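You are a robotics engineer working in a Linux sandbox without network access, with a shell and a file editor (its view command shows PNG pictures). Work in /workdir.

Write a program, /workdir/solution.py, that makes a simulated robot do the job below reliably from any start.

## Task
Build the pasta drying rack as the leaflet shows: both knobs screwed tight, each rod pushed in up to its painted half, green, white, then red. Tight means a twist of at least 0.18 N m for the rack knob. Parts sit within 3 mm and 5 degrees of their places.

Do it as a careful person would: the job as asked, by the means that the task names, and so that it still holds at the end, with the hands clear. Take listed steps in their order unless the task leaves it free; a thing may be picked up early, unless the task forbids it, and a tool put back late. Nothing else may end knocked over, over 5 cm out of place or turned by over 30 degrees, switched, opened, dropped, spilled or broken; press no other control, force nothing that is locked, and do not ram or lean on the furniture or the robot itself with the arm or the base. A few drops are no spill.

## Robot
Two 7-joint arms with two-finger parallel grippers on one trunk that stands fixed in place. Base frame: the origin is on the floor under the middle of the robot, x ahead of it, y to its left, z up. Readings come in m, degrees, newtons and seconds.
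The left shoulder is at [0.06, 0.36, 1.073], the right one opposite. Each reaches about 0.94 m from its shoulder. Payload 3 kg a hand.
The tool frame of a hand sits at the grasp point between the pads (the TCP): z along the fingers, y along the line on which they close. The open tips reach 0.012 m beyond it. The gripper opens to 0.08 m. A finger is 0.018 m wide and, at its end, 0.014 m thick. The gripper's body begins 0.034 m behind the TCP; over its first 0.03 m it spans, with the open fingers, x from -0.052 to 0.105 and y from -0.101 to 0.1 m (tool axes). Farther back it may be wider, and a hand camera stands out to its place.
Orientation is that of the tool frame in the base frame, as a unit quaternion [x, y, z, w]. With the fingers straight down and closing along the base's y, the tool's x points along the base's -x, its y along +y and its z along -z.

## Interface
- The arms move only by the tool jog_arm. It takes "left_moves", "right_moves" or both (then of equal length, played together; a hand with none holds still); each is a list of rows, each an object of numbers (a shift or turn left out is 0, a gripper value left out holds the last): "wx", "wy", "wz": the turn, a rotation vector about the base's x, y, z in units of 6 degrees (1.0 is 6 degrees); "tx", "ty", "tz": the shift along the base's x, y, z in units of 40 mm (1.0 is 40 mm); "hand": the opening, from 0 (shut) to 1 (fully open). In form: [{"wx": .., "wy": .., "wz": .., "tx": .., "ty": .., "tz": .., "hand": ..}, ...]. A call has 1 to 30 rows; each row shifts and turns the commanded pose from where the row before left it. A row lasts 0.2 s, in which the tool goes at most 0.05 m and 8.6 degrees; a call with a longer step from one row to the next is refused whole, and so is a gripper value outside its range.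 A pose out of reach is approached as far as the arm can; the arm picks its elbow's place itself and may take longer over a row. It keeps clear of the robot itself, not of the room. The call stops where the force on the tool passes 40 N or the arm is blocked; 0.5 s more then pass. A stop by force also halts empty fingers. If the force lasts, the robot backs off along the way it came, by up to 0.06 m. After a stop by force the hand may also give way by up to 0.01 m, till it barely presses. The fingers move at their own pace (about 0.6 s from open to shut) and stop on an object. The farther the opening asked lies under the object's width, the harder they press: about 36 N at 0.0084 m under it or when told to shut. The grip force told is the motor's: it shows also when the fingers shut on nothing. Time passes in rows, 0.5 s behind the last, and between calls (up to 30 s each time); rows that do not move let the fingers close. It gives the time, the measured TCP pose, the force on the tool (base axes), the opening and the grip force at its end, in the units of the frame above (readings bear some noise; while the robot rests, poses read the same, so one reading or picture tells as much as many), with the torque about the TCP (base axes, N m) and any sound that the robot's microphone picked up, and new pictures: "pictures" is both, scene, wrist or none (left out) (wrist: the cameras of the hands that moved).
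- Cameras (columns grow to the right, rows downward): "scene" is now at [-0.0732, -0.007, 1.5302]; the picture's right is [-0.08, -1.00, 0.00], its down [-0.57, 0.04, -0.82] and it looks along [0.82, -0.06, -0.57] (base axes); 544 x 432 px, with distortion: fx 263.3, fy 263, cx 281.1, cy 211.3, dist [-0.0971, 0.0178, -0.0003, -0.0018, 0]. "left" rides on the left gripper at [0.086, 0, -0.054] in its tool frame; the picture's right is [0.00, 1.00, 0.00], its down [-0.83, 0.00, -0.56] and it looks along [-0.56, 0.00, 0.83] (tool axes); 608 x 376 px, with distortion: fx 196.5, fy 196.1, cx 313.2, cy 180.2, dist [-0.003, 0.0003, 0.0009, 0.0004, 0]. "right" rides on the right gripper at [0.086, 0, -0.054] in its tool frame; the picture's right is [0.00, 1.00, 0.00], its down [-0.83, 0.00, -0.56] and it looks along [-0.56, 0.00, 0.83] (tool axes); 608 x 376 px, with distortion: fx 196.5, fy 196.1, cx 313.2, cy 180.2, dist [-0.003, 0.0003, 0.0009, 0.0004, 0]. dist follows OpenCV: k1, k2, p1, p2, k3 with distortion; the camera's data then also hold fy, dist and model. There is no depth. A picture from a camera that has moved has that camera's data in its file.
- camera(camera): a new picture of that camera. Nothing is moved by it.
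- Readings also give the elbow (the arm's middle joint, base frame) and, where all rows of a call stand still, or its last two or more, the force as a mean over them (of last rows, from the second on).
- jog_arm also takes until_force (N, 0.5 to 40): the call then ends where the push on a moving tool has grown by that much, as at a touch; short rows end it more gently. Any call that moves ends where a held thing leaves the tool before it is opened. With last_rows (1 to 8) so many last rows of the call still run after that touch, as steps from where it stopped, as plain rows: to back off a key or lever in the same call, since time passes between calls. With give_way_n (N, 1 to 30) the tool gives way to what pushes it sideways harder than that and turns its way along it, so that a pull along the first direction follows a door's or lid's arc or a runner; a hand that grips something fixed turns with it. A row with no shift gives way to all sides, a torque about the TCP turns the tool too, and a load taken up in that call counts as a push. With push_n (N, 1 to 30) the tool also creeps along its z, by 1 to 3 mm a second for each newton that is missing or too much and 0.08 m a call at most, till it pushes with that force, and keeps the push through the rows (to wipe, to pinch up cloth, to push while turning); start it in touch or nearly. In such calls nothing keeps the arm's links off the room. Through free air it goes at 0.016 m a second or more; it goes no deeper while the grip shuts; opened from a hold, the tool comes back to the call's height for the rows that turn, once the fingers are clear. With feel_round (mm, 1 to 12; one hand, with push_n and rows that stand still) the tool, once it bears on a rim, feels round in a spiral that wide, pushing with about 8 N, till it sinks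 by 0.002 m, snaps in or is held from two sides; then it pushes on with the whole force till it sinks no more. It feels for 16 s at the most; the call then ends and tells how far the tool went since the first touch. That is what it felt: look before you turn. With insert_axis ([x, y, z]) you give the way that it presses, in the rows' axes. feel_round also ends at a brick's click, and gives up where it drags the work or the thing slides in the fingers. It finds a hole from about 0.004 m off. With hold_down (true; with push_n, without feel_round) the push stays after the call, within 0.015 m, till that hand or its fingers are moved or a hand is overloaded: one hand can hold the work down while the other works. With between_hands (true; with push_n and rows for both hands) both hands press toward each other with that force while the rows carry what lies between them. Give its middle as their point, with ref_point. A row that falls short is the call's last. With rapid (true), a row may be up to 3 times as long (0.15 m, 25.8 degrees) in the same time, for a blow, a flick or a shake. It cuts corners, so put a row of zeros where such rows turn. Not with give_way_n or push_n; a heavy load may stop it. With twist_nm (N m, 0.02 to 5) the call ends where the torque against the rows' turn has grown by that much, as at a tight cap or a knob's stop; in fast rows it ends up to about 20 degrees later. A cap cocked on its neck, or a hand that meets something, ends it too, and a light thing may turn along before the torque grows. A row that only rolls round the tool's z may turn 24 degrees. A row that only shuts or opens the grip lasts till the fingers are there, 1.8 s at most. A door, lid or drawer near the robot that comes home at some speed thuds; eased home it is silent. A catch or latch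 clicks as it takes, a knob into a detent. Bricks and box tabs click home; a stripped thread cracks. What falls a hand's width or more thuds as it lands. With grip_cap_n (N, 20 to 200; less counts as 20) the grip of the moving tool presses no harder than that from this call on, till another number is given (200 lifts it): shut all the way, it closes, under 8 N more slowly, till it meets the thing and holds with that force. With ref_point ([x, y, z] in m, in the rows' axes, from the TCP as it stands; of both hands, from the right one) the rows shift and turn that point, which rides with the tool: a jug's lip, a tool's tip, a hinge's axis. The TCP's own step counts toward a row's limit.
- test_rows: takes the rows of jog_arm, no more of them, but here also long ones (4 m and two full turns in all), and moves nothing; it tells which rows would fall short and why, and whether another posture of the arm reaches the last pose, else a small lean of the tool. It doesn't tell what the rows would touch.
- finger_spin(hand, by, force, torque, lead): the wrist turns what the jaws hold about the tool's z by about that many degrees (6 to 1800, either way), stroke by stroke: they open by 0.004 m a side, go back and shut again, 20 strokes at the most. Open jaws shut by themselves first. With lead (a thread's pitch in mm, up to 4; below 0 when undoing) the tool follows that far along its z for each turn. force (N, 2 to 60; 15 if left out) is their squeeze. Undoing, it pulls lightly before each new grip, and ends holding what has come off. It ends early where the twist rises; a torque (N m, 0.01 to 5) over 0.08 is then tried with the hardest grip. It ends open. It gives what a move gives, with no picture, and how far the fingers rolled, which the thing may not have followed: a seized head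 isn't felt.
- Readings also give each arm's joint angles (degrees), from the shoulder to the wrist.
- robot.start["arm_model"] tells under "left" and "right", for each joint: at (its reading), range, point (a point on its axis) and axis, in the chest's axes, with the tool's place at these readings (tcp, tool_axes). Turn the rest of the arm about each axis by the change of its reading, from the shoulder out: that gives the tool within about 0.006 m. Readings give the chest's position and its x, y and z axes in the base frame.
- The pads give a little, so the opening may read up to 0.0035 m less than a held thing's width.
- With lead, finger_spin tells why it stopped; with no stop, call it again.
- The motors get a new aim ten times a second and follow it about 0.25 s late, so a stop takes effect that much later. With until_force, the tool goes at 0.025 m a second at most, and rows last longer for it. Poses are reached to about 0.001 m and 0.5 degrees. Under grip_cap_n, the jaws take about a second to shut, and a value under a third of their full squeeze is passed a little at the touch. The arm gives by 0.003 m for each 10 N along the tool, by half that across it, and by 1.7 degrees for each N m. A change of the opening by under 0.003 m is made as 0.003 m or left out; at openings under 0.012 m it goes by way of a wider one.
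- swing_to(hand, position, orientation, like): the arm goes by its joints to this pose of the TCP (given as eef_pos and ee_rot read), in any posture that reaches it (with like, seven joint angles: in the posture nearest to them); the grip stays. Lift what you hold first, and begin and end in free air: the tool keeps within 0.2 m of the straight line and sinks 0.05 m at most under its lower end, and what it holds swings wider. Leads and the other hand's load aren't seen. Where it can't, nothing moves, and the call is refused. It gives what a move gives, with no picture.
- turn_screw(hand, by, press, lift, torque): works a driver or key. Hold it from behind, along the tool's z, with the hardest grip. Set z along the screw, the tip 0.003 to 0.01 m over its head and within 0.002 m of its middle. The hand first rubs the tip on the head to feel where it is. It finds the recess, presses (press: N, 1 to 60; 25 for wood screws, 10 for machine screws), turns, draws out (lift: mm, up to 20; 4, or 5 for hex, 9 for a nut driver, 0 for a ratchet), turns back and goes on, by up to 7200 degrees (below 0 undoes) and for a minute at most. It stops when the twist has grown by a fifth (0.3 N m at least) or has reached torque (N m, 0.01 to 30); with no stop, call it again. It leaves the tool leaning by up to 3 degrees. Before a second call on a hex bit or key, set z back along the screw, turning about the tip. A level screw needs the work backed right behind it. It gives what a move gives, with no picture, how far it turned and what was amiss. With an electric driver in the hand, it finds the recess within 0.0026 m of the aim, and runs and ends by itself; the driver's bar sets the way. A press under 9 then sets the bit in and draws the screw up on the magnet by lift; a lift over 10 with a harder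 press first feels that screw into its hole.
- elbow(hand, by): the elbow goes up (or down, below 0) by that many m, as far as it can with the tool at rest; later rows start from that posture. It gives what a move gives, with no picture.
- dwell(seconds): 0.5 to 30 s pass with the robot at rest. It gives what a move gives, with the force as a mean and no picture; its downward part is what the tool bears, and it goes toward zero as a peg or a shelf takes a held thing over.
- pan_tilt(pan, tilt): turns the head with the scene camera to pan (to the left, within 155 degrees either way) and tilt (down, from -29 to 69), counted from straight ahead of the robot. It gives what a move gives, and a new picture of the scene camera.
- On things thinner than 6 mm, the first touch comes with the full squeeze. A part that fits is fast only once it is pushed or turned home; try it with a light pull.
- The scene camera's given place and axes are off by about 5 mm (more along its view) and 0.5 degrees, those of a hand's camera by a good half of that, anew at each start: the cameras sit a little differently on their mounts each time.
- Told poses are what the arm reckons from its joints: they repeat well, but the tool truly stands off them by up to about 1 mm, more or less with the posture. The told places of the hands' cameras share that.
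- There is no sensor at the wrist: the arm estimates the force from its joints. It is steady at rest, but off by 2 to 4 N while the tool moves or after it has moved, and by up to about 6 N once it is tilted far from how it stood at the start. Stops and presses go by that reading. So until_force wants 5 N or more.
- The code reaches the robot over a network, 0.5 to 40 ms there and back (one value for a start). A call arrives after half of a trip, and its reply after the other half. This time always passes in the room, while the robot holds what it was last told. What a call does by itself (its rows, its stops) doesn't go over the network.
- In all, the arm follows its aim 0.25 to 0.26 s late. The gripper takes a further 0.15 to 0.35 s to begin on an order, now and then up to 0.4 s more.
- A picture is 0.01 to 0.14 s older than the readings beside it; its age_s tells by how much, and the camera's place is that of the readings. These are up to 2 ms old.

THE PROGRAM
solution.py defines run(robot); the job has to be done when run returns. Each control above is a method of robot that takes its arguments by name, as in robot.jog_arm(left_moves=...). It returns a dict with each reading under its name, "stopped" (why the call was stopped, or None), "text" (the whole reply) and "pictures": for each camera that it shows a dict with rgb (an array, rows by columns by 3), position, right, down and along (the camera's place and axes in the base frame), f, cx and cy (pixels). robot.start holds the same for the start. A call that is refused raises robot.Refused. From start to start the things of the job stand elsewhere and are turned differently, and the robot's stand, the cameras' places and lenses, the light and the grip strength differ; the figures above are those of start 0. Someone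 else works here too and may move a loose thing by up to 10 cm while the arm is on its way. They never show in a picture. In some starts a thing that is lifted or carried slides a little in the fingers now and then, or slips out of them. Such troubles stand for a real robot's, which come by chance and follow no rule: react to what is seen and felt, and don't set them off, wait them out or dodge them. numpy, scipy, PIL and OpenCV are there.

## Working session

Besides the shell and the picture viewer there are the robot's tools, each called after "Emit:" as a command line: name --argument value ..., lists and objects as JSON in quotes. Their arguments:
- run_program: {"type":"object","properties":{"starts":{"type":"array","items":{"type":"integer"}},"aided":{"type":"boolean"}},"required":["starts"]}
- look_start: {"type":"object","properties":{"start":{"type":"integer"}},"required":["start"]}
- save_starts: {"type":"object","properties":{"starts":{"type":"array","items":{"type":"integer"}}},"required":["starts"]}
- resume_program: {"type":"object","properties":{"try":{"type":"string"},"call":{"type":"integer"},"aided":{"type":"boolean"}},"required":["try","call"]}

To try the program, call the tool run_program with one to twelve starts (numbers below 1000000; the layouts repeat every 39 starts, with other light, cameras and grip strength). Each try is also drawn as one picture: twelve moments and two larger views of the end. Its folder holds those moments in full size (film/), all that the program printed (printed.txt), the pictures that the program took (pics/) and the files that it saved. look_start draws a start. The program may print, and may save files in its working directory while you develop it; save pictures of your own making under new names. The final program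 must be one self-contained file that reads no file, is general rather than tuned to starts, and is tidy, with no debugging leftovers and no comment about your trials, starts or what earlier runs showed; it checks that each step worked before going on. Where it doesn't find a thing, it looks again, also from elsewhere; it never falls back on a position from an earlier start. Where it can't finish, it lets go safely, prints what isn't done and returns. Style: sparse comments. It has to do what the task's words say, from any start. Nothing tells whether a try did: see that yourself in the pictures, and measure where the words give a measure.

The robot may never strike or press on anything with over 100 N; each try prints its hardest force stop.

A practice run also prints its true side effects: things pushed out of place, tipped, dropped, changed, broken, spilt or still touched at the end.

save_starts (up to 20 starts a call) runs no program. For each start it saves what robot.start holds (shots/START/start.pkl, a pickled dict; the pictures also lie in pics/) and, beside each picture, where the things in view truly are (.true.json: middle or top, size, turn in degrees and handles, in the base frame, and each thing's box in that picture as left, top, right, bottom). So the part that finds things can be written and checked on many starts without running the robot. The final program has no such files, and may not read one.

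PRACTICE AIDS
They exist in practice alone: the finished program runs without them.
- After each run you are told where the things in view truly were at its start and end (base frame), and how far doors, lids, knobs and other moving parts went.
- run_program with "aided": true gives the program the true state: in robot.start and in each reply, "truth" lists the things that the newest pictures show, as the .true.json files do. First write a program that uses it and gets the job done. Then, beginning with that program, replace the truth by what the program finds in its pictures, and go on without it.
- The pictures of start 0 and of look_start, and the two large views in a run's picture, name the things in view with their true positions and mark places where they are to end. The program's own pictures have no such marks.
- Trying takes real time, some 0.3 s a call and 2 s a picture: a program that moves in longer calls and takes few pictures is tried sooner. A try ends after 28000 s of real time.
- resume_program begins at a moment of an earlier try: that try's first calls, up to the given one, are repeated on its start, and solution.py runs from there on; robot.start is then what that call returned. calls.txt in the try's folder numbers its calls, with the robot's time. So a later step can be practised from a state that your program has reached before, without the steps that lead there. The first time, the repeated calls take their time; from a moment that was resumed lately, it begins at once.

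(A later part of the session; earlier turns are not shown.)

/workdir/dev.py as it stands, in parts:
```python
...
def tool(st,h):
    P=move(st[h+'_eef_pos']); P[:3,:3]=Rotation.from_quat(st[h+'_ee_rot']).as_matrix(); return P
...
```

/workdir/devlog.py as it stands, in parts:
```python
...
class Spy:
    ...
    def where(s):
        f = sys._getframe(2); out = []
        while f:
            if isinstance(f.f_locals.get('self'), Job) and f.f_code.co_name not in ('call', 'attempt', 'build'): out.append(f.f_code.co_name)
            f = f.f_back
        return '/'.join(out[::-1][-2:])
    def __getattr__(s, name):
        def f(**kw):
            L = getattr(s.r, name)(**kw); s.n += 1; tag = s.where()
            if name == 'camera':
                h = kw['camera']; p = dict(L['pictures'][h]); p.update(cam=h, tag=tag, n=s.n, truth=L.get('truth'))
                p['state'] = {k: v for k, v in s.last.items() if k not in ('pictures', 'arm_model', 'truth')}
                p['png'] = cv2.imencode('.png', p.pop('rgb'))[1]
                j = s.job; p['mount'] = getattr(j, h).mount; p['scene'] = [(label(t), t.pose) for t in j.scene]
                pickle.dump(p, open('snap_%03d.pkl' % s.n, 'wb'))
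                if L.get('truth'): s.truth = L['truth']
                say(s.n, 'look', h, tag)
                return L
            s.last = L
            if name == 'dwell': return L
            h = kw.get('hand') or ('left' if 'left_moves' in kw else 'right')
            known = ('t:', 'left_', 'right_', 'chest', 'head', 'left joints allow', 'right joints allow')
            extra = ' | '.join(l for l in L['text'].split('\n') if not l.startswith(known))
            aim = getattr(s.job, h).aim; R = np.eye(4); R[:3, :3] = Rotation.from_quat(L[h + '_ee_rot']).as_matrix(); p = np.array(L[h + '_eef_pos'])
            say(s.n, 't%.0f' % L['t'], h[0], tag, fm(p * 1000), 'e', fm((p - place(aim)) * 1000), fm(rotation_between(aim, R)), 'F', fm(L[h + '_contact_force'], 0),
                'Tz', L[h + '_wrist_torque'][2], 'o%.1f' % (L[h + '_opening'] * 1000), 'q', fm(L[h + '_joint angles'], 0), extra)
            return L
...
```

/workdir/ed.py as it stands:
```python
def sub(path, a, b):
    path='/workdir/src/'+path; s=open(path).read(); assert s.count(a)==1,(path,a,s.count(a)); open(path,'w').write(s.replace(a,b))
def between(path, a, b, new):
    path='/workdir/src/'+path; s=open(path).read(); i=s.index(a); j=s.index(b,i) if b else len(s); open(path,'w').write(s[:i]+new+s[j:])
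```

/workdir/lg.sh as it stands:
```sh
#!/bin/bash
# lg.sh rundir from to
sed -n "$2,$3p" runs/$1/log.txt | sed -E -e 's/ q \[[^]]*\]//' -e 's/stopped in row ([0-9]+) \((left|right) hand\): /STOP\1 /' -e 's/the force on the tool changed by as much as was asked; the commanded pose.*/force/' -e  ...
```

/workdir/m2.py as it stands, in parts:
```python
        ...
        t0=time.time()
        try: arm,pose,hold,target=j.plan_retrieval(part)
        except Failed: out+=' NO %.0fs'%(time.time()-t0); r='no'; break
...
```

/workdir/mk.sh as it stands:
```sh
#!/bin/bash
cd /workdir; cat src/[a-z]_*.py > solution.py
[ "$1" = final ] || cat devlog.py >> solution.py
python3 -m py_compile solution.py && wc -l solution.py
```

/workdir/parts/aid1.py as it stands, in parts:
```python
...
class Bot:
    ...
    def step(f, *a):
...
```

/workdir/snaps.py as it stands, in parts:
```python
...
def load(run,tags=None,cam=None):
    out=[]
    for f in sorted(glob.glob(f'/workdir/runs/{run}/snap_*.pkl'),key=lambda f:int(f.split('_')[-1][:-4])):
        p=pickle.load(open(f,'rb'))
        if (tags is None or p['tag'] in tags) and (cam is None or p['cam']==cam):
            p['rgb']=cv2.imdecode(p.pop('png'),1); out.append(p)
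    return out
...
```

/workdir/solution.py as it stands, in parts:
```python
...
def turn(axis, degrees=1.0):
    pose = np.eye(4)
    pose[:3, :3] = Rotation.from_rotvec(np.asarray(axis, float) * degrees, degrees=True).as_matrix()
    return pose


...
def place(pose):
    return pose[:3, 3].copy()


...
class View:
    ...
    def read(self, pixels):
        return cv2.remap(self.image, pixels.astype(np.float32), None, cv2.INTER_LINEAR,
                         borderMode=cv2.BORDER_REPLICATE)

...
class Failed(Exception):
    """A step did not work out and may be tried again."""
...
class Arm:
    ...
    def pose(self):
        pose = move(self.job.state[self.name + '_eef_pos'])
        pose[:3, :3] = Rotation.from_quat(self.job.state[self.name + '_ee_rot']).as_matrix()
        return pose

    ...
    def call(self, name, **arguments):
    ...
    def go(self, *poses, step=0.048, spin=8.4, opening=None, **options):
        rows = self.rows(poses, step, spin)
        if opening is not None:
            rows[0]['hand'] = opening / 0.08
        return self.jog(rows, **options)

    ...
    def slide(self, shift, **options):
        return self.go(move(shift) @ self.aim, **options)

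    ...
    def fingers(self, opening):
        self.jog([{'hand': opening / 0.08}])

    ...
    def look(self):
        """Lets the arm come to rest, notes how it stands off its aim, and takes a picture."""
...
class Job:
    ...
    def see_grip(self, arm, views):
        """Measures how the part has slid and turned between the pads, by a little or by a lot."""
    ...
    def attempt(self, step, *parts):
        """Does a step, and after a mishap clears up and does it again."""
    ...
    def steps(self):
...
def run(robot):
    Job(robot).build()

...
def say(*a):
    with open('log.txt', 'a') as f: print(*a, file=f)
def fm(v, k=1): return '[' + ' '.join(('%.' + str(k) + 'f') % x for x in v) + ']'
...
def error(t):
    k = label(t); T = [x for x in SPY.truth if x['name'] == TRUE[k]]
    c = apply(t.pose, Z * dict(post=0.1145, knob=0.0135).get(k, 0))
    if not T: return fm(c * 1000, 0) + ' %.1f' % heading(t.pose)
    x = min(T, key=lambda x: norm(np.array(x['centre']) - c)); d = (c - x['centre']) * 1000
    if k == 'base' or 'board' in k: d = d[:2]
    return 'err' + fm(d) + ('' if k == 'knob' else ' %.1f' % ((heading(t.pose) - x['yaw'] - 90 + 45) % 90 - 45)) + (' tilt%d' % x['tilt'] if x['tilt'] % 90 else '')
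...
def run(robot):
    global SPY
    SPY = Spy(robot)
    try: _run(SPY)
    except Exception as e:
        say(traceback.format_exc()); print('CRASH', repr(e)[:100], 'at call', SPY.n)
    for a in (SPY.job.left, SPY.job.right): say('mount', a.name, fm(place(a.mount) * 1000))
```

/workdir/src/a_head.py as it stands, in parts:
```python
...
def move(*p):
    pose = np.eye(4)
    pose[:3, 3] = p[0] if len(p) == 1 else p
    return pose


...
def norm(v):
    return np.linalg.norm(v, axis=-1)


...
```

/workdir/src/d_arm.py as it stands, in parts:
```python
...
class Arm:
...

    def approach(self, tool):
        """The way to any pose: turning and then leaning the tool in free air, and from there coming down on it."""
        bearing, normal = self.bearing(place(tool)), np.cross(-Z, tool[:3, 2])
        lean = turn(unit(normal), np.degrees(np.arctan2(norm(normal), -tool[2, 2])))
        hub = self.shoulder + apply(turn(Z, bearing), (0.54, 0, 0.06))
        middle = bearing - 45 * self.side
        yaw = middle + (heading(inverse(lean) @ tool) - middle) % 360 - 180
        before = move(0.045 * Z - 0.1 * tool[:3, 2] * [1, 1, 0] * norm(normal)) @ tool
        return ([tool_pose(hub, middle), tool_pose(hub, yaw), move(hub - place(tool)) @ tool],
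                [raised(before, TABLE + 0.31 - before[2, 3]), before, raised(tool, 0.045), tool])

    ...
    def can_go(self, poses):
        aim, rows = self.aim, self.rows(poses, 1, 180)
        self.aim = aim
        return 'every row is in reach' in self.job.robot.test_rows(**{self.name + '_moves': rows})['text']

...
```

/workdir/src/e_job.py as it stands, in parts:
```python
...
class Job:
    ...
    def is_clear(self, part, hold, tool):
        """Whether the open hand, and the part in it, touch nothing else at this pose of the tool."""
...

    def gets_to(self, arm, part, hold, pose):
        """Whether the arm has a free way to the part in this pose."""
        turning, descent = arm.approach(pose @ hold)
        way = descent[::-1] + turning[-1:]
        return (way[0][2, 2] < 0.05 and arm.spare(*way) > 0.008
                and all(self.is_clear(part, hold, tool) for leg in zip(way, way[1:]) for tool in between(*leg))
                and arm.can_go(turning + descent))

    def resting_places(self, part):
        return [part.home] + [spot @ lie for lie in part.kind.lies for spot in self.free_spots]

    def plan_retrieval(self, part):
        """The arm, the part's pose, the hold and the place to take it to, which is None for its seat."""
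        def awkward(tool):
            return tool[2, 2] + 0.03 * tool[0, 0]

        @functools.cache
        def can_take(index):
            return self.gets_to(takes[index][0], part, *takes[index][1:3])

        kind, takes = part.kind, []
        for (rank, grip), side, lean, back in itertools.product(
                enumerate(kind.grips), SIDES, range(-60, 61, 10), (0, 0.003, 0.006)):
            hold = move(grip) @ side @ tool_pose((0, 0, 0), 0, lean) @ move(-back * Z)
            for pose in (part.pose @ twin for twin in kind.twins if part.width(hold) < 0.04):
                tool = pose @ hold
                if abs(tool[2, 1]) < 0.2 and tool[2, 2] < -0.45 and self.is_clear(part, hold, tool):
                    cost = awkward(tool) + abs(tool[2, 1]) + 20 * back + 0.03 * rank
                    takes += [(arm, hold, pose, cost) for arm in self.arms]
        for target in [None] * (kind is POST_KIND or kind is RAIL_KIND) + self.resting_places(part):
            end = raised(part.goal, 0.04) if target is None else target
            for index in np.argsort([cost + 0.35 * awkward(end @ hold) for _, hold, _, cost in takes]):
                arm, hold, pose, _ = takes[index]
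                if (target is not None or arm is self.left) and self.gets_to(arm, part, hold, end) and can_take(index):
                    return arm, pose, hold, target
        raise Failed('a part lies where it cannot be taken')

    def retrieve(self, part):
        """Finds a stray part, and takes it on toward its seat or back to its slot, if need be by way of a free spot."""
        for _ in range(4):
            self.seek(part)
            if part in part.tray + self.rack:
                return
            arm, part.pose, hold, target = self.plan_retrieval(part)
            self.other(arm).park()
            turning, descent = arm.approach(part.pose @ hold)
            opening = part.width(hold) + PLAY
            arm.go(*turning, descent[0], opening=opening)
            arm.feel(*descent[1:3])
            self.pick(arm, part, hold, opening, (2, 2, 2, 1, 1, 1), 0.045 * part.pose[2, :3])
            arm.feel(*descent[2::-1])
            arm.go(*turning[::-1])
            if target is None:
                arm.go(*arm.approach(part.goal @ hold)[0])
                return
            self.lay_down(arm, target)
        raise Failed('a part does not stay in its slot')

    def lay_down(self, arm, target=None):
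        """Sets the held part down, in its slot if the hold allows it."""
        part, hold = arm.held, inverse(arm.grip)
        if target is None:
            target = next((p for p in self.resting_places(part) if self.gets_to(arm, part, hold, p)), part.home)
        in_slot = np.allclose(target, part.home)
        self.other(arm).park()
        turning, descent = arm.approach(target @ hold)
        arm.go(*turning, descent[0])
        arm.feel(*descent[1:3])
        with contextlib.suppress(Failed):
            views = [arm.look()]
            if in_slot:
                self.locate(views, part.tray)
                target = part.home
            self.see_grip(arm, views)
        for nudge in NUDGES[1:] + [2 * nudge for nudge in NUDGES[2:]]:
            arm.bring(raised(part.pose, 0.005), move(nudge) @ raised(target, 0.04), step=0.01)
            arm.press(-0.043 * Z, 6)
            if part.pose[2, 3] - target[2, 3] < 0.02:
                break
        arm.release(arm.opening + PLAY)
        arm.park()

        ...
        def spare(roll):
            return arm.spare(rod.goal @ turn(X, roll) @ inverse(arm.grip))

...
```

```bash
cd /workdir && export OMP_NUM_THREADS=1 && python3 - <<'E'
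from ed import *
sub('d_arm.py',"def approach(self, tool):","def approach(self, tool, back=0):")
sub('d_arm.py',"move(0.045 * Z - 0.1 * tool[:3, 2] * [1, 1, 0] * norm(normal)) @ tool","move(-back, 0, 0.045) @ tool")
between('e_job.py',"    def gets_to(self","    def resting_places",
'''    def way_to(self, arm, part, hold, pose):
        """A free way for the arm to the part in this pose, from above or from the front, if there is one."""
        for back in (0, 0.1, 0.2):
            turning, descent = arm.approach(pose @ hold, back)
            way = descent[::-1] + turning[-1:]
            if (way[0][2, 2] < 0.05 and arm.spare(*way) > 0.008
                    and all(self.is_clear(part, hold, tool) for leg in zip(way, way[1:]) for tool in between(*leg))
                    and arm.can_go(turning + descent)):
                return turning, descent
        return None

''')
sub('e_job.py',"return self.gets_to(takes[index][0]","return self.way_to(takes[index][0]")
sub('e_job.py',"self.gets_to(arm, part, hold, end) and can_take(index):\n                    return arm, pose, hold, target","self.way_to(arm, part, hold, end) and way_of(index):\n                    return arm, pose, hold, way_of(index), target")
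sub('e_job.py',"def can_take(index):","def way_of(index):")
sub('e_job.py',"self.gets_to(arm, part, hold, p)","self.way_to(arm, part, hold, p)")
sub('e_job.py',"arm, part.pose, hold, target = self.plan_retrieval(part)","arm, part.pose, hold, (turning, descent), target = self.plan_retrieval(part)")
sub('e_job.py',"            turning, descent = arm.approach(part.pose @ hold)\n","")
sub('e_job.py',"turning, descent = arm.approach(target @ hold)","turning, descent = self.way_to(arm, part, hold, target) or arm.approach(target @ hold)")
sub('e_job.py',"The arm, the part's pose, the hold and the place to take it to, which is None for its seat.","The arm, the part's pose, the hold, the way, and the place to take it to, which is None for its seat.")
E
sed -i 's/arm,pose,hold,target=j.plan/arm,pose,hold,way,target=j.plan/' m2.py; timeout 280 python3 -u m2.py rod 14 > /tmp/p.txt & cd /workdir; export OMP_NUM_THREADS=1; timeout 280 python3 -u m2.py knob 14 > /tmp/k.txt; wait; cat /tmp/p.txt /tmp/k.txt
```

```text
33 lie0 at[-0.08 -0.32] fl0.04 yaw39: r 0->home 0 5s;
37 lie0 at[-0.14 -0.2 ] fl0.0132 yaw-7: r 0->home 0 4s;
29 lie0 at[-0.12 -0.26] fl0.0132 yaw-4: r 0->home 0 4s;
0 lie0 at[-0.07  0.04] fl0.0214 yaw-28: r 10d->home 10d 5s;
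14 lie0 at[-0.11 -0.18] fl0.0214 yaw6: r 0->home 0 4s;
14 lie0 at[-0.08 -0.05] fl0.0214 yaw45: l 0->home 0 4s;
28 lie0 at[-0.05 -0.3 ] fl0.04 yaw54: r 0->home 0 5s;
14 lie0 at[-0.09 -0.12] fl0.0214 yaw12: r 10d->home 10d 5s;
33 lie0 at[-0.09 -0.1 ] fl0.0214 yaw52: r 10d->home 10d 4s;
24 lie0 at[-0.07 -0.23] fl0.04 yaw-66: r 0->home 0 4s;
19 lie0 at[-0.01 -0.09] fl0.0214 yaw-20: NO 48s
0 lie0 at[ 0.05 -0.07] fl0.0214 yaw-33: NO 25s
29 lie0 at[-0.03  0.  ] fl0.0214 yaw-9: r 20d->home 20d 5s;
4 lie0 at[-0.13 -0.21] fl0.0132 yaw-32: r 0->home 0 4s;
Counter({'ok0': 12, 'no': 2})
33 lie1 at[-0.18  0.17] fl0.0132 yaw263: l 20d->home 70u 3s;
33 lie1 at[-0.04 -0.05] fl0.0214 yaw241: l 30d->spot 0 3s; l 20d->home 70u 3s;
20 lie1 at[-0.09  0.15] fl0.0132 yaw248: l 0->spot 0 3s; l 20d->home 70u 3s;
27 lie1 at[-0.04  0.32] fl0.0132 yaw316: l 10d->home 80u 3s;
3 lie1 at[-0.1  0.2] fl0 yaw146: NO 1s
38 lie1 at[-0.15  0.01] fl0.0132 yaw191: l 20d->home 70u 4s;
8 lie1 at[-0.15  0.15] fl0.0132 yaw334: l 20d->home 70u 3s;
26 lie1 at[-0.14  0.09] fl0.0132 yaw194: l 20d->home 70u 4s;
25 lie1 at[-0.05 -0.08] fl0.0214 yaw6: l 20d->spot 20d 1s; l 20d->home 70u 3s;
3 lie1 at[-0.05  0.16] fl0.0214 yaw155: l 20d->home 70u 1s;
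34 lie1 at[-0.07  0.12] fl0.0214 yaw104: l 60u->home 30d 2s;
31 lie0 at[-0.14  0.14] fl0.0132 yaw226: l 0->home 0 12s;
27 lie1 at[-0.03  0.1 ] fl0.0214 yaw328: NO 17s
36 lie1 at[-0.06 -0.15] fl0.0214 yaw235: l 25d->spot 10d 5s; l 20d->home 70u 3s;
Counter({'ok0': 8, 'ok1': 4, 'no': 2})
```

```bash
cd /workdir && cat > mkdrop.py <<'E'
# dev only: builds a solution.py that lets go of a part on purpose, to practise the recovery
import pickle,sys,subprocess
plan=eval(open(sys.argv[1]).read())
key={}
for i,v in plan.items():
    d=pickle.load(open(f'shots/{i}/start.pkl','rb')); key[tuple(d['left_eef_pos'])]=v
subprocess.run(['./mk.sh'])
open('solution.py','a').write('''
PLAN=%r
def drop_build(self):
    what,index,shift,tilt=PLAN[tuple(self.robot.start['left_eef_pos'])]
    assert self.attempt(self.survey)
    part=dict(post=self.posts,knob=self.knobs,rail=[self.rail],rod=self.rods)[what][index]
    class Done(Exception): pass
    pick=Job.pick; count=[0]
    def picked(job,arm,p,*a,**k):
        pick(job,arm,p,*a,**k)
        if p is not part or sys._getframe(1).f_code.co_name=='retrieve': return
        count[0]+=1
        if count[0]>1:
            if what in ('knob','rod'):
                arm.slide(0.04*Z); job.see_grip(arm,[arm.look()]); raise Done
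            return
        arm.slide(max(shift[2],0.08)*Z,step=0.015)
        arm.go(move(place(arm.aim)+[*shift[:2],min(shift[2]-0.08,0)])@turn(tilt)@move(-place(arm.aim))@arm.aim,step=0.03)
        arm.held=None; arm.fingers(min(arm.opening+0.03,0.08)); arm.go(arm.aim@move(-0.03*Z),rapid=True); arm.call('dwell',seconds=1); arm.fingers(0)
        raise Failed('let go on purpose')
    Job.pick=picked
    _plan=Job.plan_retrieval
    def plan(job,p):
        t0=time.process_time(); r=_plan(job,p); arm,pose,hold,way,target=r
        say('PLAN %%.0fs'%%(time.process_time()-t0),arm.name,error(p),'hold',fm(place(hold)*1000,0),fm(hold[:3,2],2),'tool z',fm((pose@hold)[:3,2],2),'x',fm((pose@hold)[:3,0],2),'to',None if target is None else fm(place(target)*1000,0)); return r
    Job.plan_retrieval=plan
    try:
        for name,*step in list(self.steps())[1:]:
            if what=='rod' and step[-1] is not part: continue
            ok=self.attempt(*step)
            if step[-1] is part or not ok: print(what,'DONE' if ok else 'GAVE UP',name); break
    except Done: print(what,'recovered')
Job.build=drop_build
'''%key)
E
cat > plan4.txt <<'E'
{0:('post',0,(-.03,-.15,.08),(20,0,0)),1:('post',1,(-.05,-.05,.08),(0,15,0)),2:('post',0,(0,-.3,.08),(0,0,0)),3:('post',1,(-.02,.05,.06),(0,0,0)),7:('post',0,(-.02,-.2,.08),(-20,0,0)),
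4:('rail',0,(0,0,.1),(0,-50,0)),5:('rail',0,(.02,0,.2),(0,-30,0)),9:('rail',0,(-.04,0,.12),(0,-60,10)),
6:('knob',0,(-.05,-.15,.08),(0,40,0)),8:('knob',0,(.12,-.25,.09),(-40,0,0)),10:('knob',0,(.0,.14,.05),(0,45,0)),16:('knob',0,(.05,-.3,.24),(0,0,0))}
E
python3 mkdrop.py plan4.txt; cp -r src old/src_v5a
```

```text
1435 solution.py
```

Emit:
run_program --starts '[0,1,2,3,7,4,5,9,6,8,10,16]' --aided true

```text
start 0: the program ran to its end; ended at 140 s after 96 calls; force stops 0; side effects: none; picture: runs/023_start0/film.png
truly, at the start (base frame, m): rack post middle [0.739, 0.298, 0.89], turned -90.0 degrees; rack post middle [0.811, 0.298, 0.89], turned -90.0 degrees; rack rail middle [0.682, 0.033, 0.797], turned -90.0 degrees; green drying rod middle [0.715, -0.21, 0.79], turned -91.0 degrees; green drying rod middle [0.712, -0.352, 0.79], turned -91.0 degrees; white drying rod middle [0.715, -0.174, 0.79], turned -91.0 degrees; white drying rod middle [0.714, -0.282, 0.79], turned -91.0 degrees; white drying rod middle [0.712, -0.39, 0.79], turned -91.0 degrees; red drying rod middle [0.714, -0.246, 0.79], turned -91.0 degrees; red drying rod middle [0.713, -0.318, 0.79], turned -91.0 degrees; rack knob middle [0.66, 0.378, 0.807], turned -90.0 degrees; rack knob middle [0.66, 0.298, 0.807], turned -90.0 degrees; rail board middle [0.682, 0.033, 0.771], turned -90.0 degrees; pasta rack base middle [0.82, 0.033, 0.779], turned -90.0 degrees; post board middle [0.735, 0.353, 0.783], turned -90.0 degrees; rod board middle [0.714, -0.281, 0.774], turned -91.0 degrees
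truly, at the end (base frame, m): rack post middle [0.737, 0.102, 0.772], turned 92.0 degrees; rack post middle [0.811, 0.298, 0.89], turned -90.0 degrees; rack rail middle [0.68, 0.033, 0.797], turned -89.0 degrees; green drying rod middle [0.715, -0.21, 0.79], turned -91.0 degrees; green drying rod middle [0.712, -0.352, 0.79], turned -91.0 degrees; white drying rod middle [0.715, -0.174, 0.79], turned -91.0 degrees; white drying rod middle [0.714, -0.282, 0.79], turned -91.0 degrees; white drying rod middle [0.712, -0.39, 0.79], turned -91.0 degrees; red drying rod middle [0.714, -0.246, 0.79], turned -91.0 degrees; red drying rod middle [0.713, -0.318, 0.79], turned -91.0 degrees; rack knob middle [0.66, 0.378, 0.807], turned -90.0 degrees; rack knob middle [0.66, 0.298, 0.807], turned -90.0 degrees; post board middle [0.735, 0.353, 0.783], turned -90.0 degrees; rail board middle [0.681, 0.033, 0.771], turned -90.0 degrees; pasta rack base middle [0.821, 0.033, 0.779], turned -90.0 degrees
Trouble: let go on purpose
Trouble: a part lies where it cannot be taken
Trouble: a part lies where it cannot be taken
Trouble: a part lies where it cannot be taken
Trouble: a part lies where it cannot be taken
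Trouble: a part lies where it cannot be taken
post GAVE UP right post

start 1: the program ran to its end; ended at 95 s after 72 calls; force stops 0; side effects: none; picture: runs/023_start1/film.png
truly, at the start (base frame, m): rack post middle [0.739, 0.298, 0.89], turned -90.0 degrees; rack post middle [0.811, 0.298, 0.89], turned -90.0 degrees; rack rail middle [0.682, 0.033, 0.797], turned -90.0 degrees; green drying rod middle [0.727, -0.205, 0.79], turned -89.0 degrees; green drying rod middle [0.729, -0.346, 0.79], turned -89.0 degrees; white drying rod middle [0.727, -0.169, 0.79], turned -89.0 degrees; white drying rod middle [0.728, -0.277, 0.79], turned -89.0 degrees; white drying rod middle [0.73, -0.385, 0.79], turned -89.0 degrees; red drying rod middle [0.728, -0.241, 0.79], turned -89.0 degrees; red drying rod middle [0.729, -0.313, 0.79], turned -89.0 degrees; rack knob middle [0.66, 0.378, 0.807], turned -90.0 degrees; rack knob middle [0.66, 0.298, 0.807], turned -90.0 degrees; post board middle [0.735, 0.353, 0.783], turned -90.0 degrees; rail board middle [0.682, 0.033, 0.771], turned -90.0 degrees; pasta rack base middle [0.82, 0.033, 0.779], turned -90.0 degrees; rod board middle [0.728, -0.276, 0.774], turned -89.0 degrees
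truly, at the end (base frame, m): rack post middle [0.82, -0.107, 0.881], turned -89.0 degrees; rack post middle [0.816, 0.223, 0.772], turned -92.0 degrees; rack rail middle [0.682, 0.033, 0.797], turned -90.0 degrees; green drying rod middle [0.727, -0.205, 0.79], turned -89.0 degrees; green drying rod middle [0.729, -0.346, 0.79], turned -89.0 degrees; white drying rod middle [0.727, -0.169, 0.79], turned -89.0 degrees; white drying rod middle [0.728, -0.277, 0.79], turned -89.0 degrees; white drying rod middle [0.73, -0.385, 0.79], turned -89.0 degrees; red drying rod middle [0.728, -0.241, 0.79], turned -89.0 degrees; red drying rod middle [0.729, -0.313, 0.79], turned -89.0 degrees; rack knob middle [0.66, 0.378, 0.807], turned -90.0 degrees; rack knob middle [0.66, 0.298, 0.807], turned -90.0 degrees; post board middle [0.735, 0.353, 0.783], turned -90.0 degrees; rail board middle [0.682, 0.033, 0.771], turned -90.0 degrees; pasta rack base middle [0.82, 0.033, 0.779], turned -90.0 degrees; pasta rack leaflet middle [1.029, 0.031, 0.893], turned -91.0 degrees
Trouble: let go on purpose
CRASH KeyError('left_ee_rot') at call 72

start 2: the program ran to its end; ended at 82 s after 54 calls; force stops 0; side effects: none; picture: runs/023_start2/film.png
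truly, at the start (base frame, m): rack post middle [0.739, 0.498, 0.89], turned -90.0 degrees; rack post middle [0.811, 0.498, 0.89], turned -90.0 degrees; rack rail middle [0.682, 0.233, 0.797], turned -90.0 degrees; green drying rod middle [0.735, -0.016, 0.79], turned -90.0 degrees; green drying rod middle [0.735, -0.158, 0.79], turned -90.0 degrees; white drying rod middle [0.735, 0.02, 0.79], turned -90.0 degrees; white drying rod middle [0.735, -0.088, 0.79], turned -90.0 degrees; white drying rod middle [0.735, -0.196, 0.79], turned -90.0 degrees; red drying rod middle [0.735, -0.052, 0.79], turned -90.0 degrees; red drying rod middle [0.735, -0.124, 0.79], turned -90.0 degrees; rack knob middle [0.66, 0.578, 0.807], turned -90.0 degrees; rack knob middle [0.66, 0.498, 0.807], turned -90.0 degrees; rod board middle [0.735, -0.087, 0.774], turned -90.0 degrees; rail board middle [0.682, 0.233, 0.771], turned -90.0 degrees
truly, at the end (base frame, m): rack post middle [0.739, 0.198, 0.874], turned -90.0 degrees; rack post middle [0.811, 0.498, 0.89], turned -90.0 degrees; rack rail middle [0.682, 0.233, 0.797], turned -90.0 degrees; green drying rod middle [0.735, -0.016, 0.79], turned -90.0 degrees; green drying rod middle [0.735, -0.158, 0.79], turned -90.0 degrees; white drying rod middle [0.735, 0.02, 0.79], turned -90.0 degrees; white drying rod middle [0.735, -0.088, 0.79], turned -90.0 degrees; white drying rod middle [0.735, -0.196, 0.79], turned -90.0 degrees; red drying rod middle [0.735, -0.052, 0.79], turned -90.0 degrees; red drying rod middle [0.735, -0.124, 0.79], turned -90.0 degrees; rack knob middle [0.66, 0.578, 0.807], turned -90.0 degrees; rack knob middle [0.66, 0.498, 0.807], turned -90.0 degrees; rail board middle [0.682, 0.233, 0.771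], turned -90.0 degrees; pasta rack base middle [0.82, 0.233, 0.779], turned -90.0 degrees; rod board middle [0.735, -0.087, 0.774], turned -90.0 degrees
Trouble: let go on purpose
CRASH KeyError('left_ee_rot') at call 54

start 3: the program ran to its end; ended at 160 s after 143 calls; force stops 0; side effects: rack post0 is still touched; picture: runs/023_start3/film.png
truly, at the start (base frame, m): rack post middle [0.739, 0.398, 0.89], turned -90.0 degrees; rack post middle [0.811, 0.398, 0.89], turned -90.0 degrees; rack rail middle [0.682, 0.133, 0.797], turned -90.0 degrees; green drying rod middle [0.731, -0.107, 0.79], turned -90.0 degrees; green drying rod middle [0.731, -0.249, 0.79], turned -90.0 degrees; white drying rod middle [0.731, -0.071, 0.79], turned -90.0 degrees; white drying rod middle [0.731, -0.179, 0.79], turned -90.0 degrees; white drying rod middle [0.731, -0.287, 0.79], turned -90.0 degrees; red drying rod middle [0.731, -0.143, 0.79], turned -90.0 degrees; red drying rod middle [0.731, -0.215, 0.79], turned -90.0 degrees; rack knob middle [0.66, 0.478, 0.807], turned -90.0 degrees; rack knob middle [0.66, 0.398, 0.807], turned -90.0 degrees; rod board middle [0.731, -0.178, 0.774], turned -90.0 degrees; rail board middle [0.682, 0.133, 0.771], turned -90.0 degrees; post board middle [0.735, 0.453, 0.783], turned -90.0 degrees
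truly, at the end (base frame, m): rack post middle [0.446, 0.498, 1.014], turned -76.0 degrees; rack post middle [0.811, 0.398, 0.89], turned -90.0 degrees; rack rail middle [0.682, 0.133, 0.797], turned -90.0 degrees; green drying rod middle [0.731, -0.107, 0.79], turned -90.0 degrees; green drying rod middle [0.731, -0.249, 0.79], turned -90.0 degrees; white drying rod middle [0.731, -0.071, 0.79], turned -90.0 degrees; white drying rod middle [0.731, -0.179, 0.79], turned -90.0 degrees; white drying rod middle [0.731, -0.287, 0.79], turned -90.0 degrees; red drying rod middle [0.731, -0.143, 0.79], turned -90.0 degrees; red drying rod middle [0.731, -0.215, 0.79], turned -90.0 degrees; rack knob middle [0.66, 0.478, 0.807], turned -90.0 degrees; rack knob middle [0.66, 0.398, 0.807], turned -90.0 degrees; post board middle [0.735, 0.453, 0.783], turned -90.0 degrees
Trouble: a part does not go in
Trouble: a part does not go in
CRASH KeyError('left_ee_rot') at call 143

start 7: the program ran to its end; ended at 185 s after 114 calls; force stops 0; side effects: none; picture: runs/023_start7/film.png
truly, at the start (base frame, m): rack post middle [0.789, 0.298, 0.89], turned -90.0 degrees; rack post middle [0.861, 0.298, 0.89], turned -90.0 degrees; rack rail middle [0.732, 0.033, 0.797], turned -90.0 degrees; green drying rod middle [0.808, -0.21, 0.79], turned -89.0 degrees; green drying rod middle [0.809, -0.352, 0.79], turned -89.0 degrees; white drying rod middle [0.807, -0.174, 0.79], turned -89.0 degrees; white drying rod middle [0.808, -0.282, 0.79], turned -89.0 degrees; white drying rod middle [0.81, -0.39, 0.79], turned -89.0 degrees; red drying rod middle [0.808, -0.246, 0.79], turned -89.0 degrees; red drying rod middle [0.809, -0.318, 0.79],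 turned -89.0 degrees; rack knob middle [0.71, 0.378, 0.807], turned -90.0 degrees; rack knob middle [0.71, 0.298, 0.807], turned -90.0 degrees; post board middle [0.785, 0.353, 0.783], turned -90.0 degrees; rod board middle [0.808, -0.281, 0.774], turned -89.0 degrees; rail board middle [0.732, 0.033, 0.771], turned -90.0 degrees
truly, at the end (base frame, m): rack post middle [0.746, 0.184, 0.793], turned -174.0 degrees; rack post middle [0.861, 0.298, 0.89], turned -90.0 degrees; rack rail middle [0.722, 0.032, 0.797], turned -86.0 degrees; green drying rod middle [0.808, -0.21, 0.79], turned -89.0 degrees; green drying rod middle [0.809, -0.352, 0.79], turned -89.0 degrees; white drying rod middle [0.807, -0.174, 0.79], turned -89.0 degrees; white drying rod middle [0.808, -0.282, 0.79], turned -89.0 degrees; white drying rod middle [0.81, -0.39, 0.79], turned -89.0 degrees; red drying rod middle [0.808, -0.246, 0.79], turned -89.0 degrees; red drying rod middle [0.809, -0.318, 0.79], turned -89.0 degrees; rack knob middle [0.71, 0.378, 0.807], turned -90.0 degrees; rack knob middle [0.707, 0.299, 0.807], turned -88.0 degrees; rail board middle [0.725, 0.033, 0.771], turned -89.0 degrees; pasta rack base middle [0.83, 0.033, 0.779], turned -89.0 degrees; rod board middle [0.808, -0.281, 0.774], turned -89.0 degrees
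Trouble: let go on purpose
Trouble: a part lies where it cannot be taken
Trouble: a part lies where it cannot be taken
Trouble: a part lies where it cannot be taken
Trouble: a part lies where it cannot be taken
Trouble: a part lies where it cannot be taken
post GAVE UP right post

start 4: the program ran to its end; ended at 137 s after 98 calls; force stops 0; side effects: none; picture: runs/023_start4/film.png
truly, at the start (base frame, m): rack post middle [0.739, 0.398, 0.89], turned -90.0 degrees; rack post middle [0.811, 0.398, 0.89], turned -90.0 degrees; rack rail middle [0.682, 0.133, 0.797], turned -90.0 degrees; green drying rod middle [0.735, -0.116, 0.79], turned -90.0 degrees; green drying rod middle [0.735, -0.258, 0.79], turned -90.0 degrees; white drying rod middle [0.735, -0.08, 0.79], turned -90.0 degrees; white drying rod middle [0.735, -0.188, 0.79], turned -90.0 degrees; white drying rod middle [0.735, -0.296, 0.79], turned -90.0 degrees; red drying rod middle [0.735, -0.152, 0.79], turned -90.0 degrees; red drying rod middle [0.735, -0.224, 0.79], turned -90.0 degrees; rack knob middle [0.66, 0.478, 0.807], turned -90.0 degrees; rack knob middle [0.66, 0.398, 0.807], turned -90.0 degrees; rail board middle [0.682, 0.133, 0.771], turned -90.0 degrees; pasta rack base middle [0.82, 0.133, 0.779], turned -90.0 degrees; rod board middle [0.735, -0.187, 0.774], turned -90.0 degrees; post board middle [0.735, 0.453, 0.783], turned -90.0 degrees
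truly, at the end (base frame, m): rack post middle [0.82, -0.007, 0.881], turned -91.0 degrees; rack post middle [0.82, 0.273, 0.881], turned -90.0 degrees; rack rail middle [0.68, 0.159, 0.794], turned -118.0 degrees; green drying rod middle [0.735, -0.116, 0.79], turned -90.0 degrees; green drying rod middle [0.735, -0.258, 0.79], turned -90.0 degrees; white drying rod middle [0.735, -0.08, 0.79], turned -90.0 degrees; white drying rod middle [0.735, -0.188, 0.79], turned -90.0 degrees; white drying rod middle [0.735, -0.296, 0.79], turned -90.0 degrees; red drying rod middle [0.735, -0.152, 0.79], turned -90.0 degrees; red drying rod middle [0.735, -0.224, 0.79], turned -90.0 degrees; rack knob middle [0.66, 0.478, 0.807], turned -90.0 degrees; rack knob middle [0.66, 0.398, 0.807], turned -90.0 degrees; rail board middle [0.682, 0.133, 0.771], turned -90.0 degrees; pasta rack base middle [0.82, 0.133, 0.779], turned -90.0 degrees; rod board middle [0.735, -0.187, 0.774], turned -90.0 degrees
Trouble: let go on purpose
CRASH KeyError('left_ee_rot') at call 98

start 5: the program ran to its end; ended at 139 s after 98 calls; force stops 0; side effects: none; picture: runs/023_start5/film.png
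truly, at the start (base frame, m): rack post middle [0.739, 0.298, 0.89], turned -90.0 degrees; rack post middle [0.811, 0.298, 0.89], turned -90.0 degrees; rack rail middle [0.682, 0.033, 0.797], turned -90.0 degrees; green drying rod middle [0.706, -0.207, 0.79], turned -91.0 degrees; green drying rod middle [0.702, -0.349, 0.79], turned -91.0 degrees; white drying rod middle [0.707, -0.171, 0.79], turned -91.0 degrees; white drying rod middle [0.704, -0.279, 0.79], turned -91.0 degrees; white drying rod middle [0.701, -0.387, 0.79], turned -91.0 degrees; red drying rod middle [0.705, -0.243, 0.79], turned -91.0 degrees; red drying rod middle [0.703, -0.315, 0.79], turned -91.0 degrees; rack knob middle [0.66, 0.378, 0.807], turned -90.0 degrees; rack knob middle [0.66, 0.298, 0.807], turned -90.0 degrees; rod board middle [0.704, -0.278, 0.774], turned -91.0 degrees; rail board middle [0.682, 0.033, 0.771], turned -90.0 degrees; post board middle [0.735, 0.353, 0.783], turned -90.0 degrees; pasta rack base middle [0.82, 0.033, 0.779], turned -90.0 degrees
truly, at the end (base frame, m): rack post middle [0.821, -0.107, 0.881], turned -89.0 degrees; rack post middle [0.82, 0.173, 0.881], turned -90.0 degrees; rack rail middle [0.784, 0.032, 0.797], turned -89.0 degrees; green drying rod middle [0.706, -0.207, 0.79], turned -91.0 degrees; green drying rod middle [0.702, -0.349, 0.79], turned -91.0 degrees; white drying rod middle [0.707, -0.171, 0.79], turned -91.0 degrees; white drying rod middle [0.704, -0.279, 0.79], turned -91.0 degrees; white drying rod middle [0.701, -0.387, 0.79], turned -91.0 degrees; red drying rod middle [0.705, -0.243, 0.79], turned -91.0 degrees; red drying rod middle [0.703, -0.315, 0.79], turned -91.0 degrees; rack knob middle [0.66,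 0.378, 0.807], turned -90.0 degrees; rack knob middle [0.66, 0.298, 0.807], turned -90.0 degrees; rail board middle [0.681, 0.033, 0.771], turned -91.0 degrees; pasta rack base middle [0.821, 0.033, 0.779], turned -90.0 degrees; rod board middle [0.704, -0.278, 0.774], turned -91.0 degrees
Trouble: let go on purpose
CRASH KeyError('right_ee_rot') at call 98

start 9: the program ran to its end; ended at 180 s after 118 calls; force stops 0; side effects: none; picture: runs/023_start9/film.png
truly, at the start (base frame, m): rack post middle [0.78, 0.345, 0.89], turned -89.0 degrees; rack post middle [0.852, 0.346, 0.89], turned -89.0 degrees; rack rail middle [0.732, 0.083, 0.797], turned -90.0 degrees; green drying rod middle [0.769, -0.158, 0.79], turned -88.0 degrees; green drying rod middle [0.773, -0.3, 0.79], turned -88.0 degrees; white drying rod middle [0.768, -0.122, 0.79], turned -88.0 degrees; white drying rod middle [0.771, -0.23, 0.79], turned -88.0 degrees; white drying rod middle [0.774, -0.338, 0.79], turned -88.0 degrees; red drying rod middle [0.77, -0.194, 0.79], turned -88.0 degrees; red drying rod middle [0.772, -0.266, 0.79], turned -88.0 degrees; rack knob middle [0.699, 0.423, 0.807], turned -89.0 degrees; rack knob middle [0.701, 0.343, 0.807], turned -89.0 degrees; rail board middle [0.732, 0.083, 0.771], turned -90.0 degrees; rod board middle [0.771, -0.229, 0.774], turned -88.0 degrees; post board middle [0.774, 0.399, 0.783], turned -89.0 degrees; pasta rack base middle [0.87, 0.083, 0.779], turned -90.0 degrees
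truly, at the end (base frame, m): rack post middle [0.842, -0.057, 0.881], turned -89.0 degrees; rack post middle [0.839, 0.223, 0.881], turned -89.0 degrees; rack rail middle [0.784, 0.122, 0.797], turned -81.0 degrees; green drying rod middle [0.769, -0.158, 0.79], turned -88.0 degrees; green drying rod middle [0.773, -0.3, 0.79], turned -88.0 degrees; white drying rod middle [0.768, -0.122, 0.79], turned -88.0 degrees; white drying rod middle [0.771, -0.23, 0.79], turned -88.0 degrees; white drying rod middle [0.774, -0.338, 0.79], turned -88.0 degrees; red drying rod middle [0.77, -0.194, 0.79], turned -88.0 degrees; red drying rod middle [0.772, -0.266, 0.79], turned -88.0 degrees; rack knob middle [0.699, 0.423, 0.807], turned -89.0 degrees; rack knob middle [0.701, 0.343, 0.807], turned -89.0 degrees; rail board middle [0.732, 0.083, 0.771], turned -90.0 degrees; pasta rack base middle [0.841, 0.083, 0.779], turned -89.0 degrees; rod board middle [0.771, -0.229, 0.774], turned -88.0 degrees; pasta rack leaflet middle [1.095, 0.083, 0.893], turned -90.0 degrees
Trouble: let go on purpose
CRASH KeyError('left_ee_rot') at call 118

start 6: the program ran to its end; ended at 168 s after 122 calls; force stops 0; side effects: none; picture: runs/023_start6/film.png
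truly, at the start (base frame, m): rack post middle [0.739, 0.348, 0.89], turned -90.0 degrees; rack post middle [0.811, 0.348, 0.89], turned -90.0 degrees; rack rail middle [0.682, 0.083, 0.797], turned -90.0 degrees; green drying rod middle [0.727, -0.164, 0.79], turned -90.0 degrees; green drying rod middle [0.726, -0.306, 0.79], turned -91.0 degrees; white drying rod middle [0.728, -0.128, 0.79], turned -90.0 degrees; white drying rod middle [0.727, -0.236, 0.79], turned -90.0 degrees; white drying rod middle [0.726, -0.344, 0.79], turned -90.0 degrees; red drying rod middle [0.727, -0.2, 0.79], turned -90.0 degrees; red drying rod middle [0.727, -0.272, 0.79], turned -90.0 degrees; rack knob middle [0.66, 0.428, 0.807], turned -90.0 degrees; rack knob middle [0.66, 0.348, 0.807], turned -90.0 degrees; rail board middle [0.682, 0.083, 0.771], turned -90.0 degrees; pasta rack base middle [0.82, 0.083, 0.779], turned -90.0 degrees; post board middle [0.735, 0.403, 0.783], turned -90.0 degrees; pasta rack leaflet middle [1.045, 0.083, 0.893], turned -90.0 degrees
truly, at the end (base frame, m): rack post middle [0.82, -0.057, 0.881], turned -90.0 degrees; rack post middle [0.82, 0.223, 0.881], turned -90.0 degrees; rack rail middle [0.82, 0.083, 0.973], turned -90.0 degrees; green drying rod middle [0.727, -0.164, 0.79], turned -90.0 degrees; green drying rod middle [0.726, -0.306, 0.79], turned -91.0 degrees; white drying rod middle [0.728, -0.128, 0.79], turned -90.0 degrees; white drying rod middle [0.727, -0.236, 0.79], turned -90.0 degrees; white drying rod middle [0.726, -0.344, 0.79], turned -90.0 degrees; red drying rod middle [0.727, -0.2, 0.79], turned -90.0 degrees; red drying rod middle [0.727, -0.272, 0.79], turned -90.0 degrees; rack knob middle [0.694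, 0.286, 0.776], turned -101.0 degrees; rack knob middle [0.66, 0.348, 0.807], turned -90.0 degrees; rail board middle [0.682, 0.083, 0.771], turned -90.0 degrees; post board middle [0.735, 0.403, 0.783], turned -90.0 degrees
Trouble: let go on purpose
CRASH KeyError('left_ee_rot') at call 122

start 8: the program ran to its end; ended at 244 s after 159 calls; force stops 0; side effects: none; picture: runs/023_start8/film.png
truly, at the start (base frame, m): rack post middle [0.739, 0.298, 0.89], turned -90.0 degrees; rack post middle [0.811, 0.298, 0.89], turned -90.0 degrees; rack rail middle [0.682, 0.033, 0.797], turned -90.0 degrees; green drying rod middle [0.735, -0.216, 0.79], turned -90.0 degrees; green drying rod middle [0.735, -0.358, 0.79], turned -90.0 degrees; white drying rod middle [0.735, -0.18, 0.79], turned -90.0 degrees; white drying rod middle [0.735, -0.288, 0.79], turned -90.0 degrees; white drying rod middle [0.735, -0.396, 0.79], turned -90.0 degrees; red drying rod middle [0.735, -0.252, 0.79], turned -90.0 degrees; red drying rod middle [0.735, -0.324, 0.79], turned -90.0 degrees; rack knob middle [0.66, 0.378, 0.807], turned -90.0 degrees; rack knob middle [0.66, 0.298, 0.807], turned -90.0 degrees; rail board middle [0.682, 0.033, 0.771], turned -90.0 degrees; rod board middle [0.735, -0.287, 0.774], turned -90.0 degrees; post board middle [0.735, 0.353, 0.783], turned -90.0 degrees; pasta rack base middle [0.82, 0.033, 0.779], turned -90.0 degrees
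truly, at the end (base frame, m): rack post middle [0.822, -0.113, 0.882], turned -93.0 degrees; rack post middle [0.836, 0.166, 0.882], turned -93.0 degrees; rack rail middle [0.829, 0.027, 0.973], turned -93.0 degrees; green drying rod middle [0.735, -0.216, 0.79], turned -90.0 degrees; green drying rod middle [0.735, -0.358, 0.79], turned -90.0 degrees; white drying rod middle [0.735, -0.18, 0.79], turned -90.0 degrees; white drying rod middle [0.735, -0.288, 0.79], turned -90.0 degrees; white drying rod middle [0.735, -0.396, 0.79], turned -90.0 degrees; red drying rod middle [0.735, -0.252, 0.79], turned -90.0 degrees; red drying rod middle [0.735, -0.324, 0.79], turned -90.0 degrees; rack knob middle [0.773, 0.084, 0.795], turned -113.0 degrees; rack knob middle [0.66, 0.298, 0.807], turned -90.0 degrees; rod board middle [0.735, -0.287, 0.774], turned -90.0 degrees; post board middle [0.735, 0.353, 0.783], turned -90.0 degrees
Trouble: let go on purpose
CRASH KeyError('left_ee_rot') at call 159

start 10: the program ran to its end; ended at 197 s after 141 calls; force stops 0; side effects: none; picture: runs/023_start10/film.png
truly, at the start (base frame, m): rack post middle [0.739, 0.398, 0.89], turned -90.0 degrees; rack post middle [0.811, 0.398, 0.89], turned -90.0 degrees; rack rail middle [0.682, 0.133, 0.797], turned -90.0 degrees; green drying rod middle [0.735, -0.116, 0.79], turned -90.0 degrees; green drying rod middle [0.735, -0.258, 0.79], turned -90.0 degrees; white drying rod middle [0.735, -0.08, 0.79], turned -90.0 degrees; white drying rod middle [0.735, -0.188, 0.79], turned -90.0 degrees; white drying rod middle [0.735, -0.296, 0.79], turned -90.0 degrees; red drying rod middle [0.735, -0.152, 0.79], turned -90.0 degrees; red drying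 rod middle [0.735, -0.224, 0.79], turned -90.0 degrees; rack knob middle [0.66, 0.478, 0.807], turned -90.0 degrees; rack knob middle [0.66, 0.398, 0.807], turned -90.0 degrees; rail board middle [0.682, 0.133, 0.771], turned -90.0 degrees; rod board middle [0.735, -0.187, 0.774], turned -90.0 degrees
truly, at the end (base frame, m): rack post middle [0.82, -0.007, 0.881], turned -91.0 degrees; rack post middle [0.82, 0.273, 0.881], turned -90.0 degrees; rack rail middle [0.82, 0.133, 0.973], turned -90.0 degrees; green drying rod middle [0.735, -0.116, 0.79], turned -90.0 degrees; green drying rod middle [0.735, -0.258, 0.79], turned -90.0 degrees; white drying rod middle [0.735, -0.08, 0.79], turned -90.0 degrees; white drying rod middle [0.735, -0.188, 0.79], turned -90.0 degrees; white drying rod middle [0.735, -0.296, 0.79], turned -90.0 degrees; red drying rod middle [0.735, -0.152, 0.79], turned -90.0 degrees; red drying rod middle [0.735, -0.224, 0.79], turned -90.0 degrees; rack knob middle [0.772, 0.573, 0.773], turned -63.0 degrees; rack knob middle [0.66, 0.398, 0.807], turned -90.0 degrees; post board middle [0.735, 0.453, 0.783], turned -90.0 degrees; rail board middle [0.682, 0.133, 0.771], turned -90.0 degrees
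Trouble: let go on purpose
Trouble: a part is not where it was
CRASH KeyError('left_ee_rot') at call 141

start 16: the program ran to its end; ended at 211 s after 135 calls; force stops 0; side effects: none; picture: runs/023_start16/film.png
truly, at the start (base frame, m): rack post middle [0.789, 0.448, 0.89], turned -90.0 degrees; rack post middle [0.861, 0.448, 0.89], turned -90.0 degrees; rack rail middle [0.732, 0.183, 0.797], turned -90.0 degrees; green drying rod middle [0.767, -0.06, 0.79], turned -92.0 degrees; green drying rod middle [0.762, -0.202, 0.79], turned -92.0 degrees; white drying rod middle [0.768, -0.024, 0.79], turned -92.0 degrees; white drying rod middle [0.764, -0.132, 0.79], turned -92.0 degrees; white drying rod middle [0.761, -0.24, 0.79], turned -92.0 degrees; red drying rod middle [0.765, -0.096, 0.79], turned -92.0 degrees; red drying rod middle [0.763, -0.168, 0.79], turned -92.0 degrees; rack knob middle [0.71, 0.528, 0.807], turned -90.0 degrees; rack knob middle [0.71, 0.448, 0.807], turned -90.0 degrees; rail board middle [0.732, 0.183, 0.771], turned -90.0 degrees
truly, at the end (base frame, m): 
Trouble: let go on purpose
CRASH KeyError('left_ee_rot') at call 135
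```

```bash
cd /workdir && python3 - <<'E'
s=open('devlog.py').read()
s=s.replace("            L = getattr(s.r, name)(**kw); s.n += 1; tag = s.where()\n","            L = getattr(s.r, name)(**kw); s.n += 1; tag = s.where()\n            if name == 'test_rows':\n                if 'every row' not in L['text']: say(s.n, 'test', L['text'][:150])\n                return L\n")
open('devlog.py','w').write(s)
E
n=$(grep -n "pick/pick\|picked" runs/023_start3/log.txt | head -1 | cut -d: -f1); ./lg.sh 023_start3 $((n-2)) $((n+62)) 165
```

```text
sed: invalid option -- '2'
Usage: sed [OPTION]... {script-only-if-no-other-script} [input-file]...

  -n, --quiet, --silent
                 suppress automatic printing of pattern space
      --debug
                 annotate program execution
  -e script, --expression=script
                 add the script to the commands to be executed
  -f script-file, --file=script-file
                 add the contents of script-file to the commands to be executed
  --follow-symlinks
                 follow symlinks when processing in place
  -i[SUFFIX], --in-place[=SUFFIX]
                 edit files in place (makes backup if SUFFIX supplied)
  -l N, --line-length=N
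                 specify the desired line-wrap length for the 'l' command
  --posix
                 disable all GNU extensions.
  -E, -r, --regexp-extended
                 use extended regular expressions in the script
                 (for portability use POSIX -E).
  -s, --separate
                 consider files as separate rather than as a single,
                 continuous long stream.
      --sandbox
                 operate in sandbox mode (disable e/r/w commands).
  -u, --unbuffered
                 load minimal amounts of data from the input files and flush
                 the output buffers more often
  -z, --null-data
                 separate lines by NUL characters
      --help     display this help and exit
      --version  output version information and exit

If no -e, --expression, -f, or --file option is given, then the first
non-option argument is taken as the sed script to interpret.  All
remaining arguments are names of input files; if no input files are
specified, then the standard input is read.

GNU sed home page: <https://www.gnu.org/software/sed/>.
General help using GNU software: <https://www.gnu.org/gethelp/>.
```

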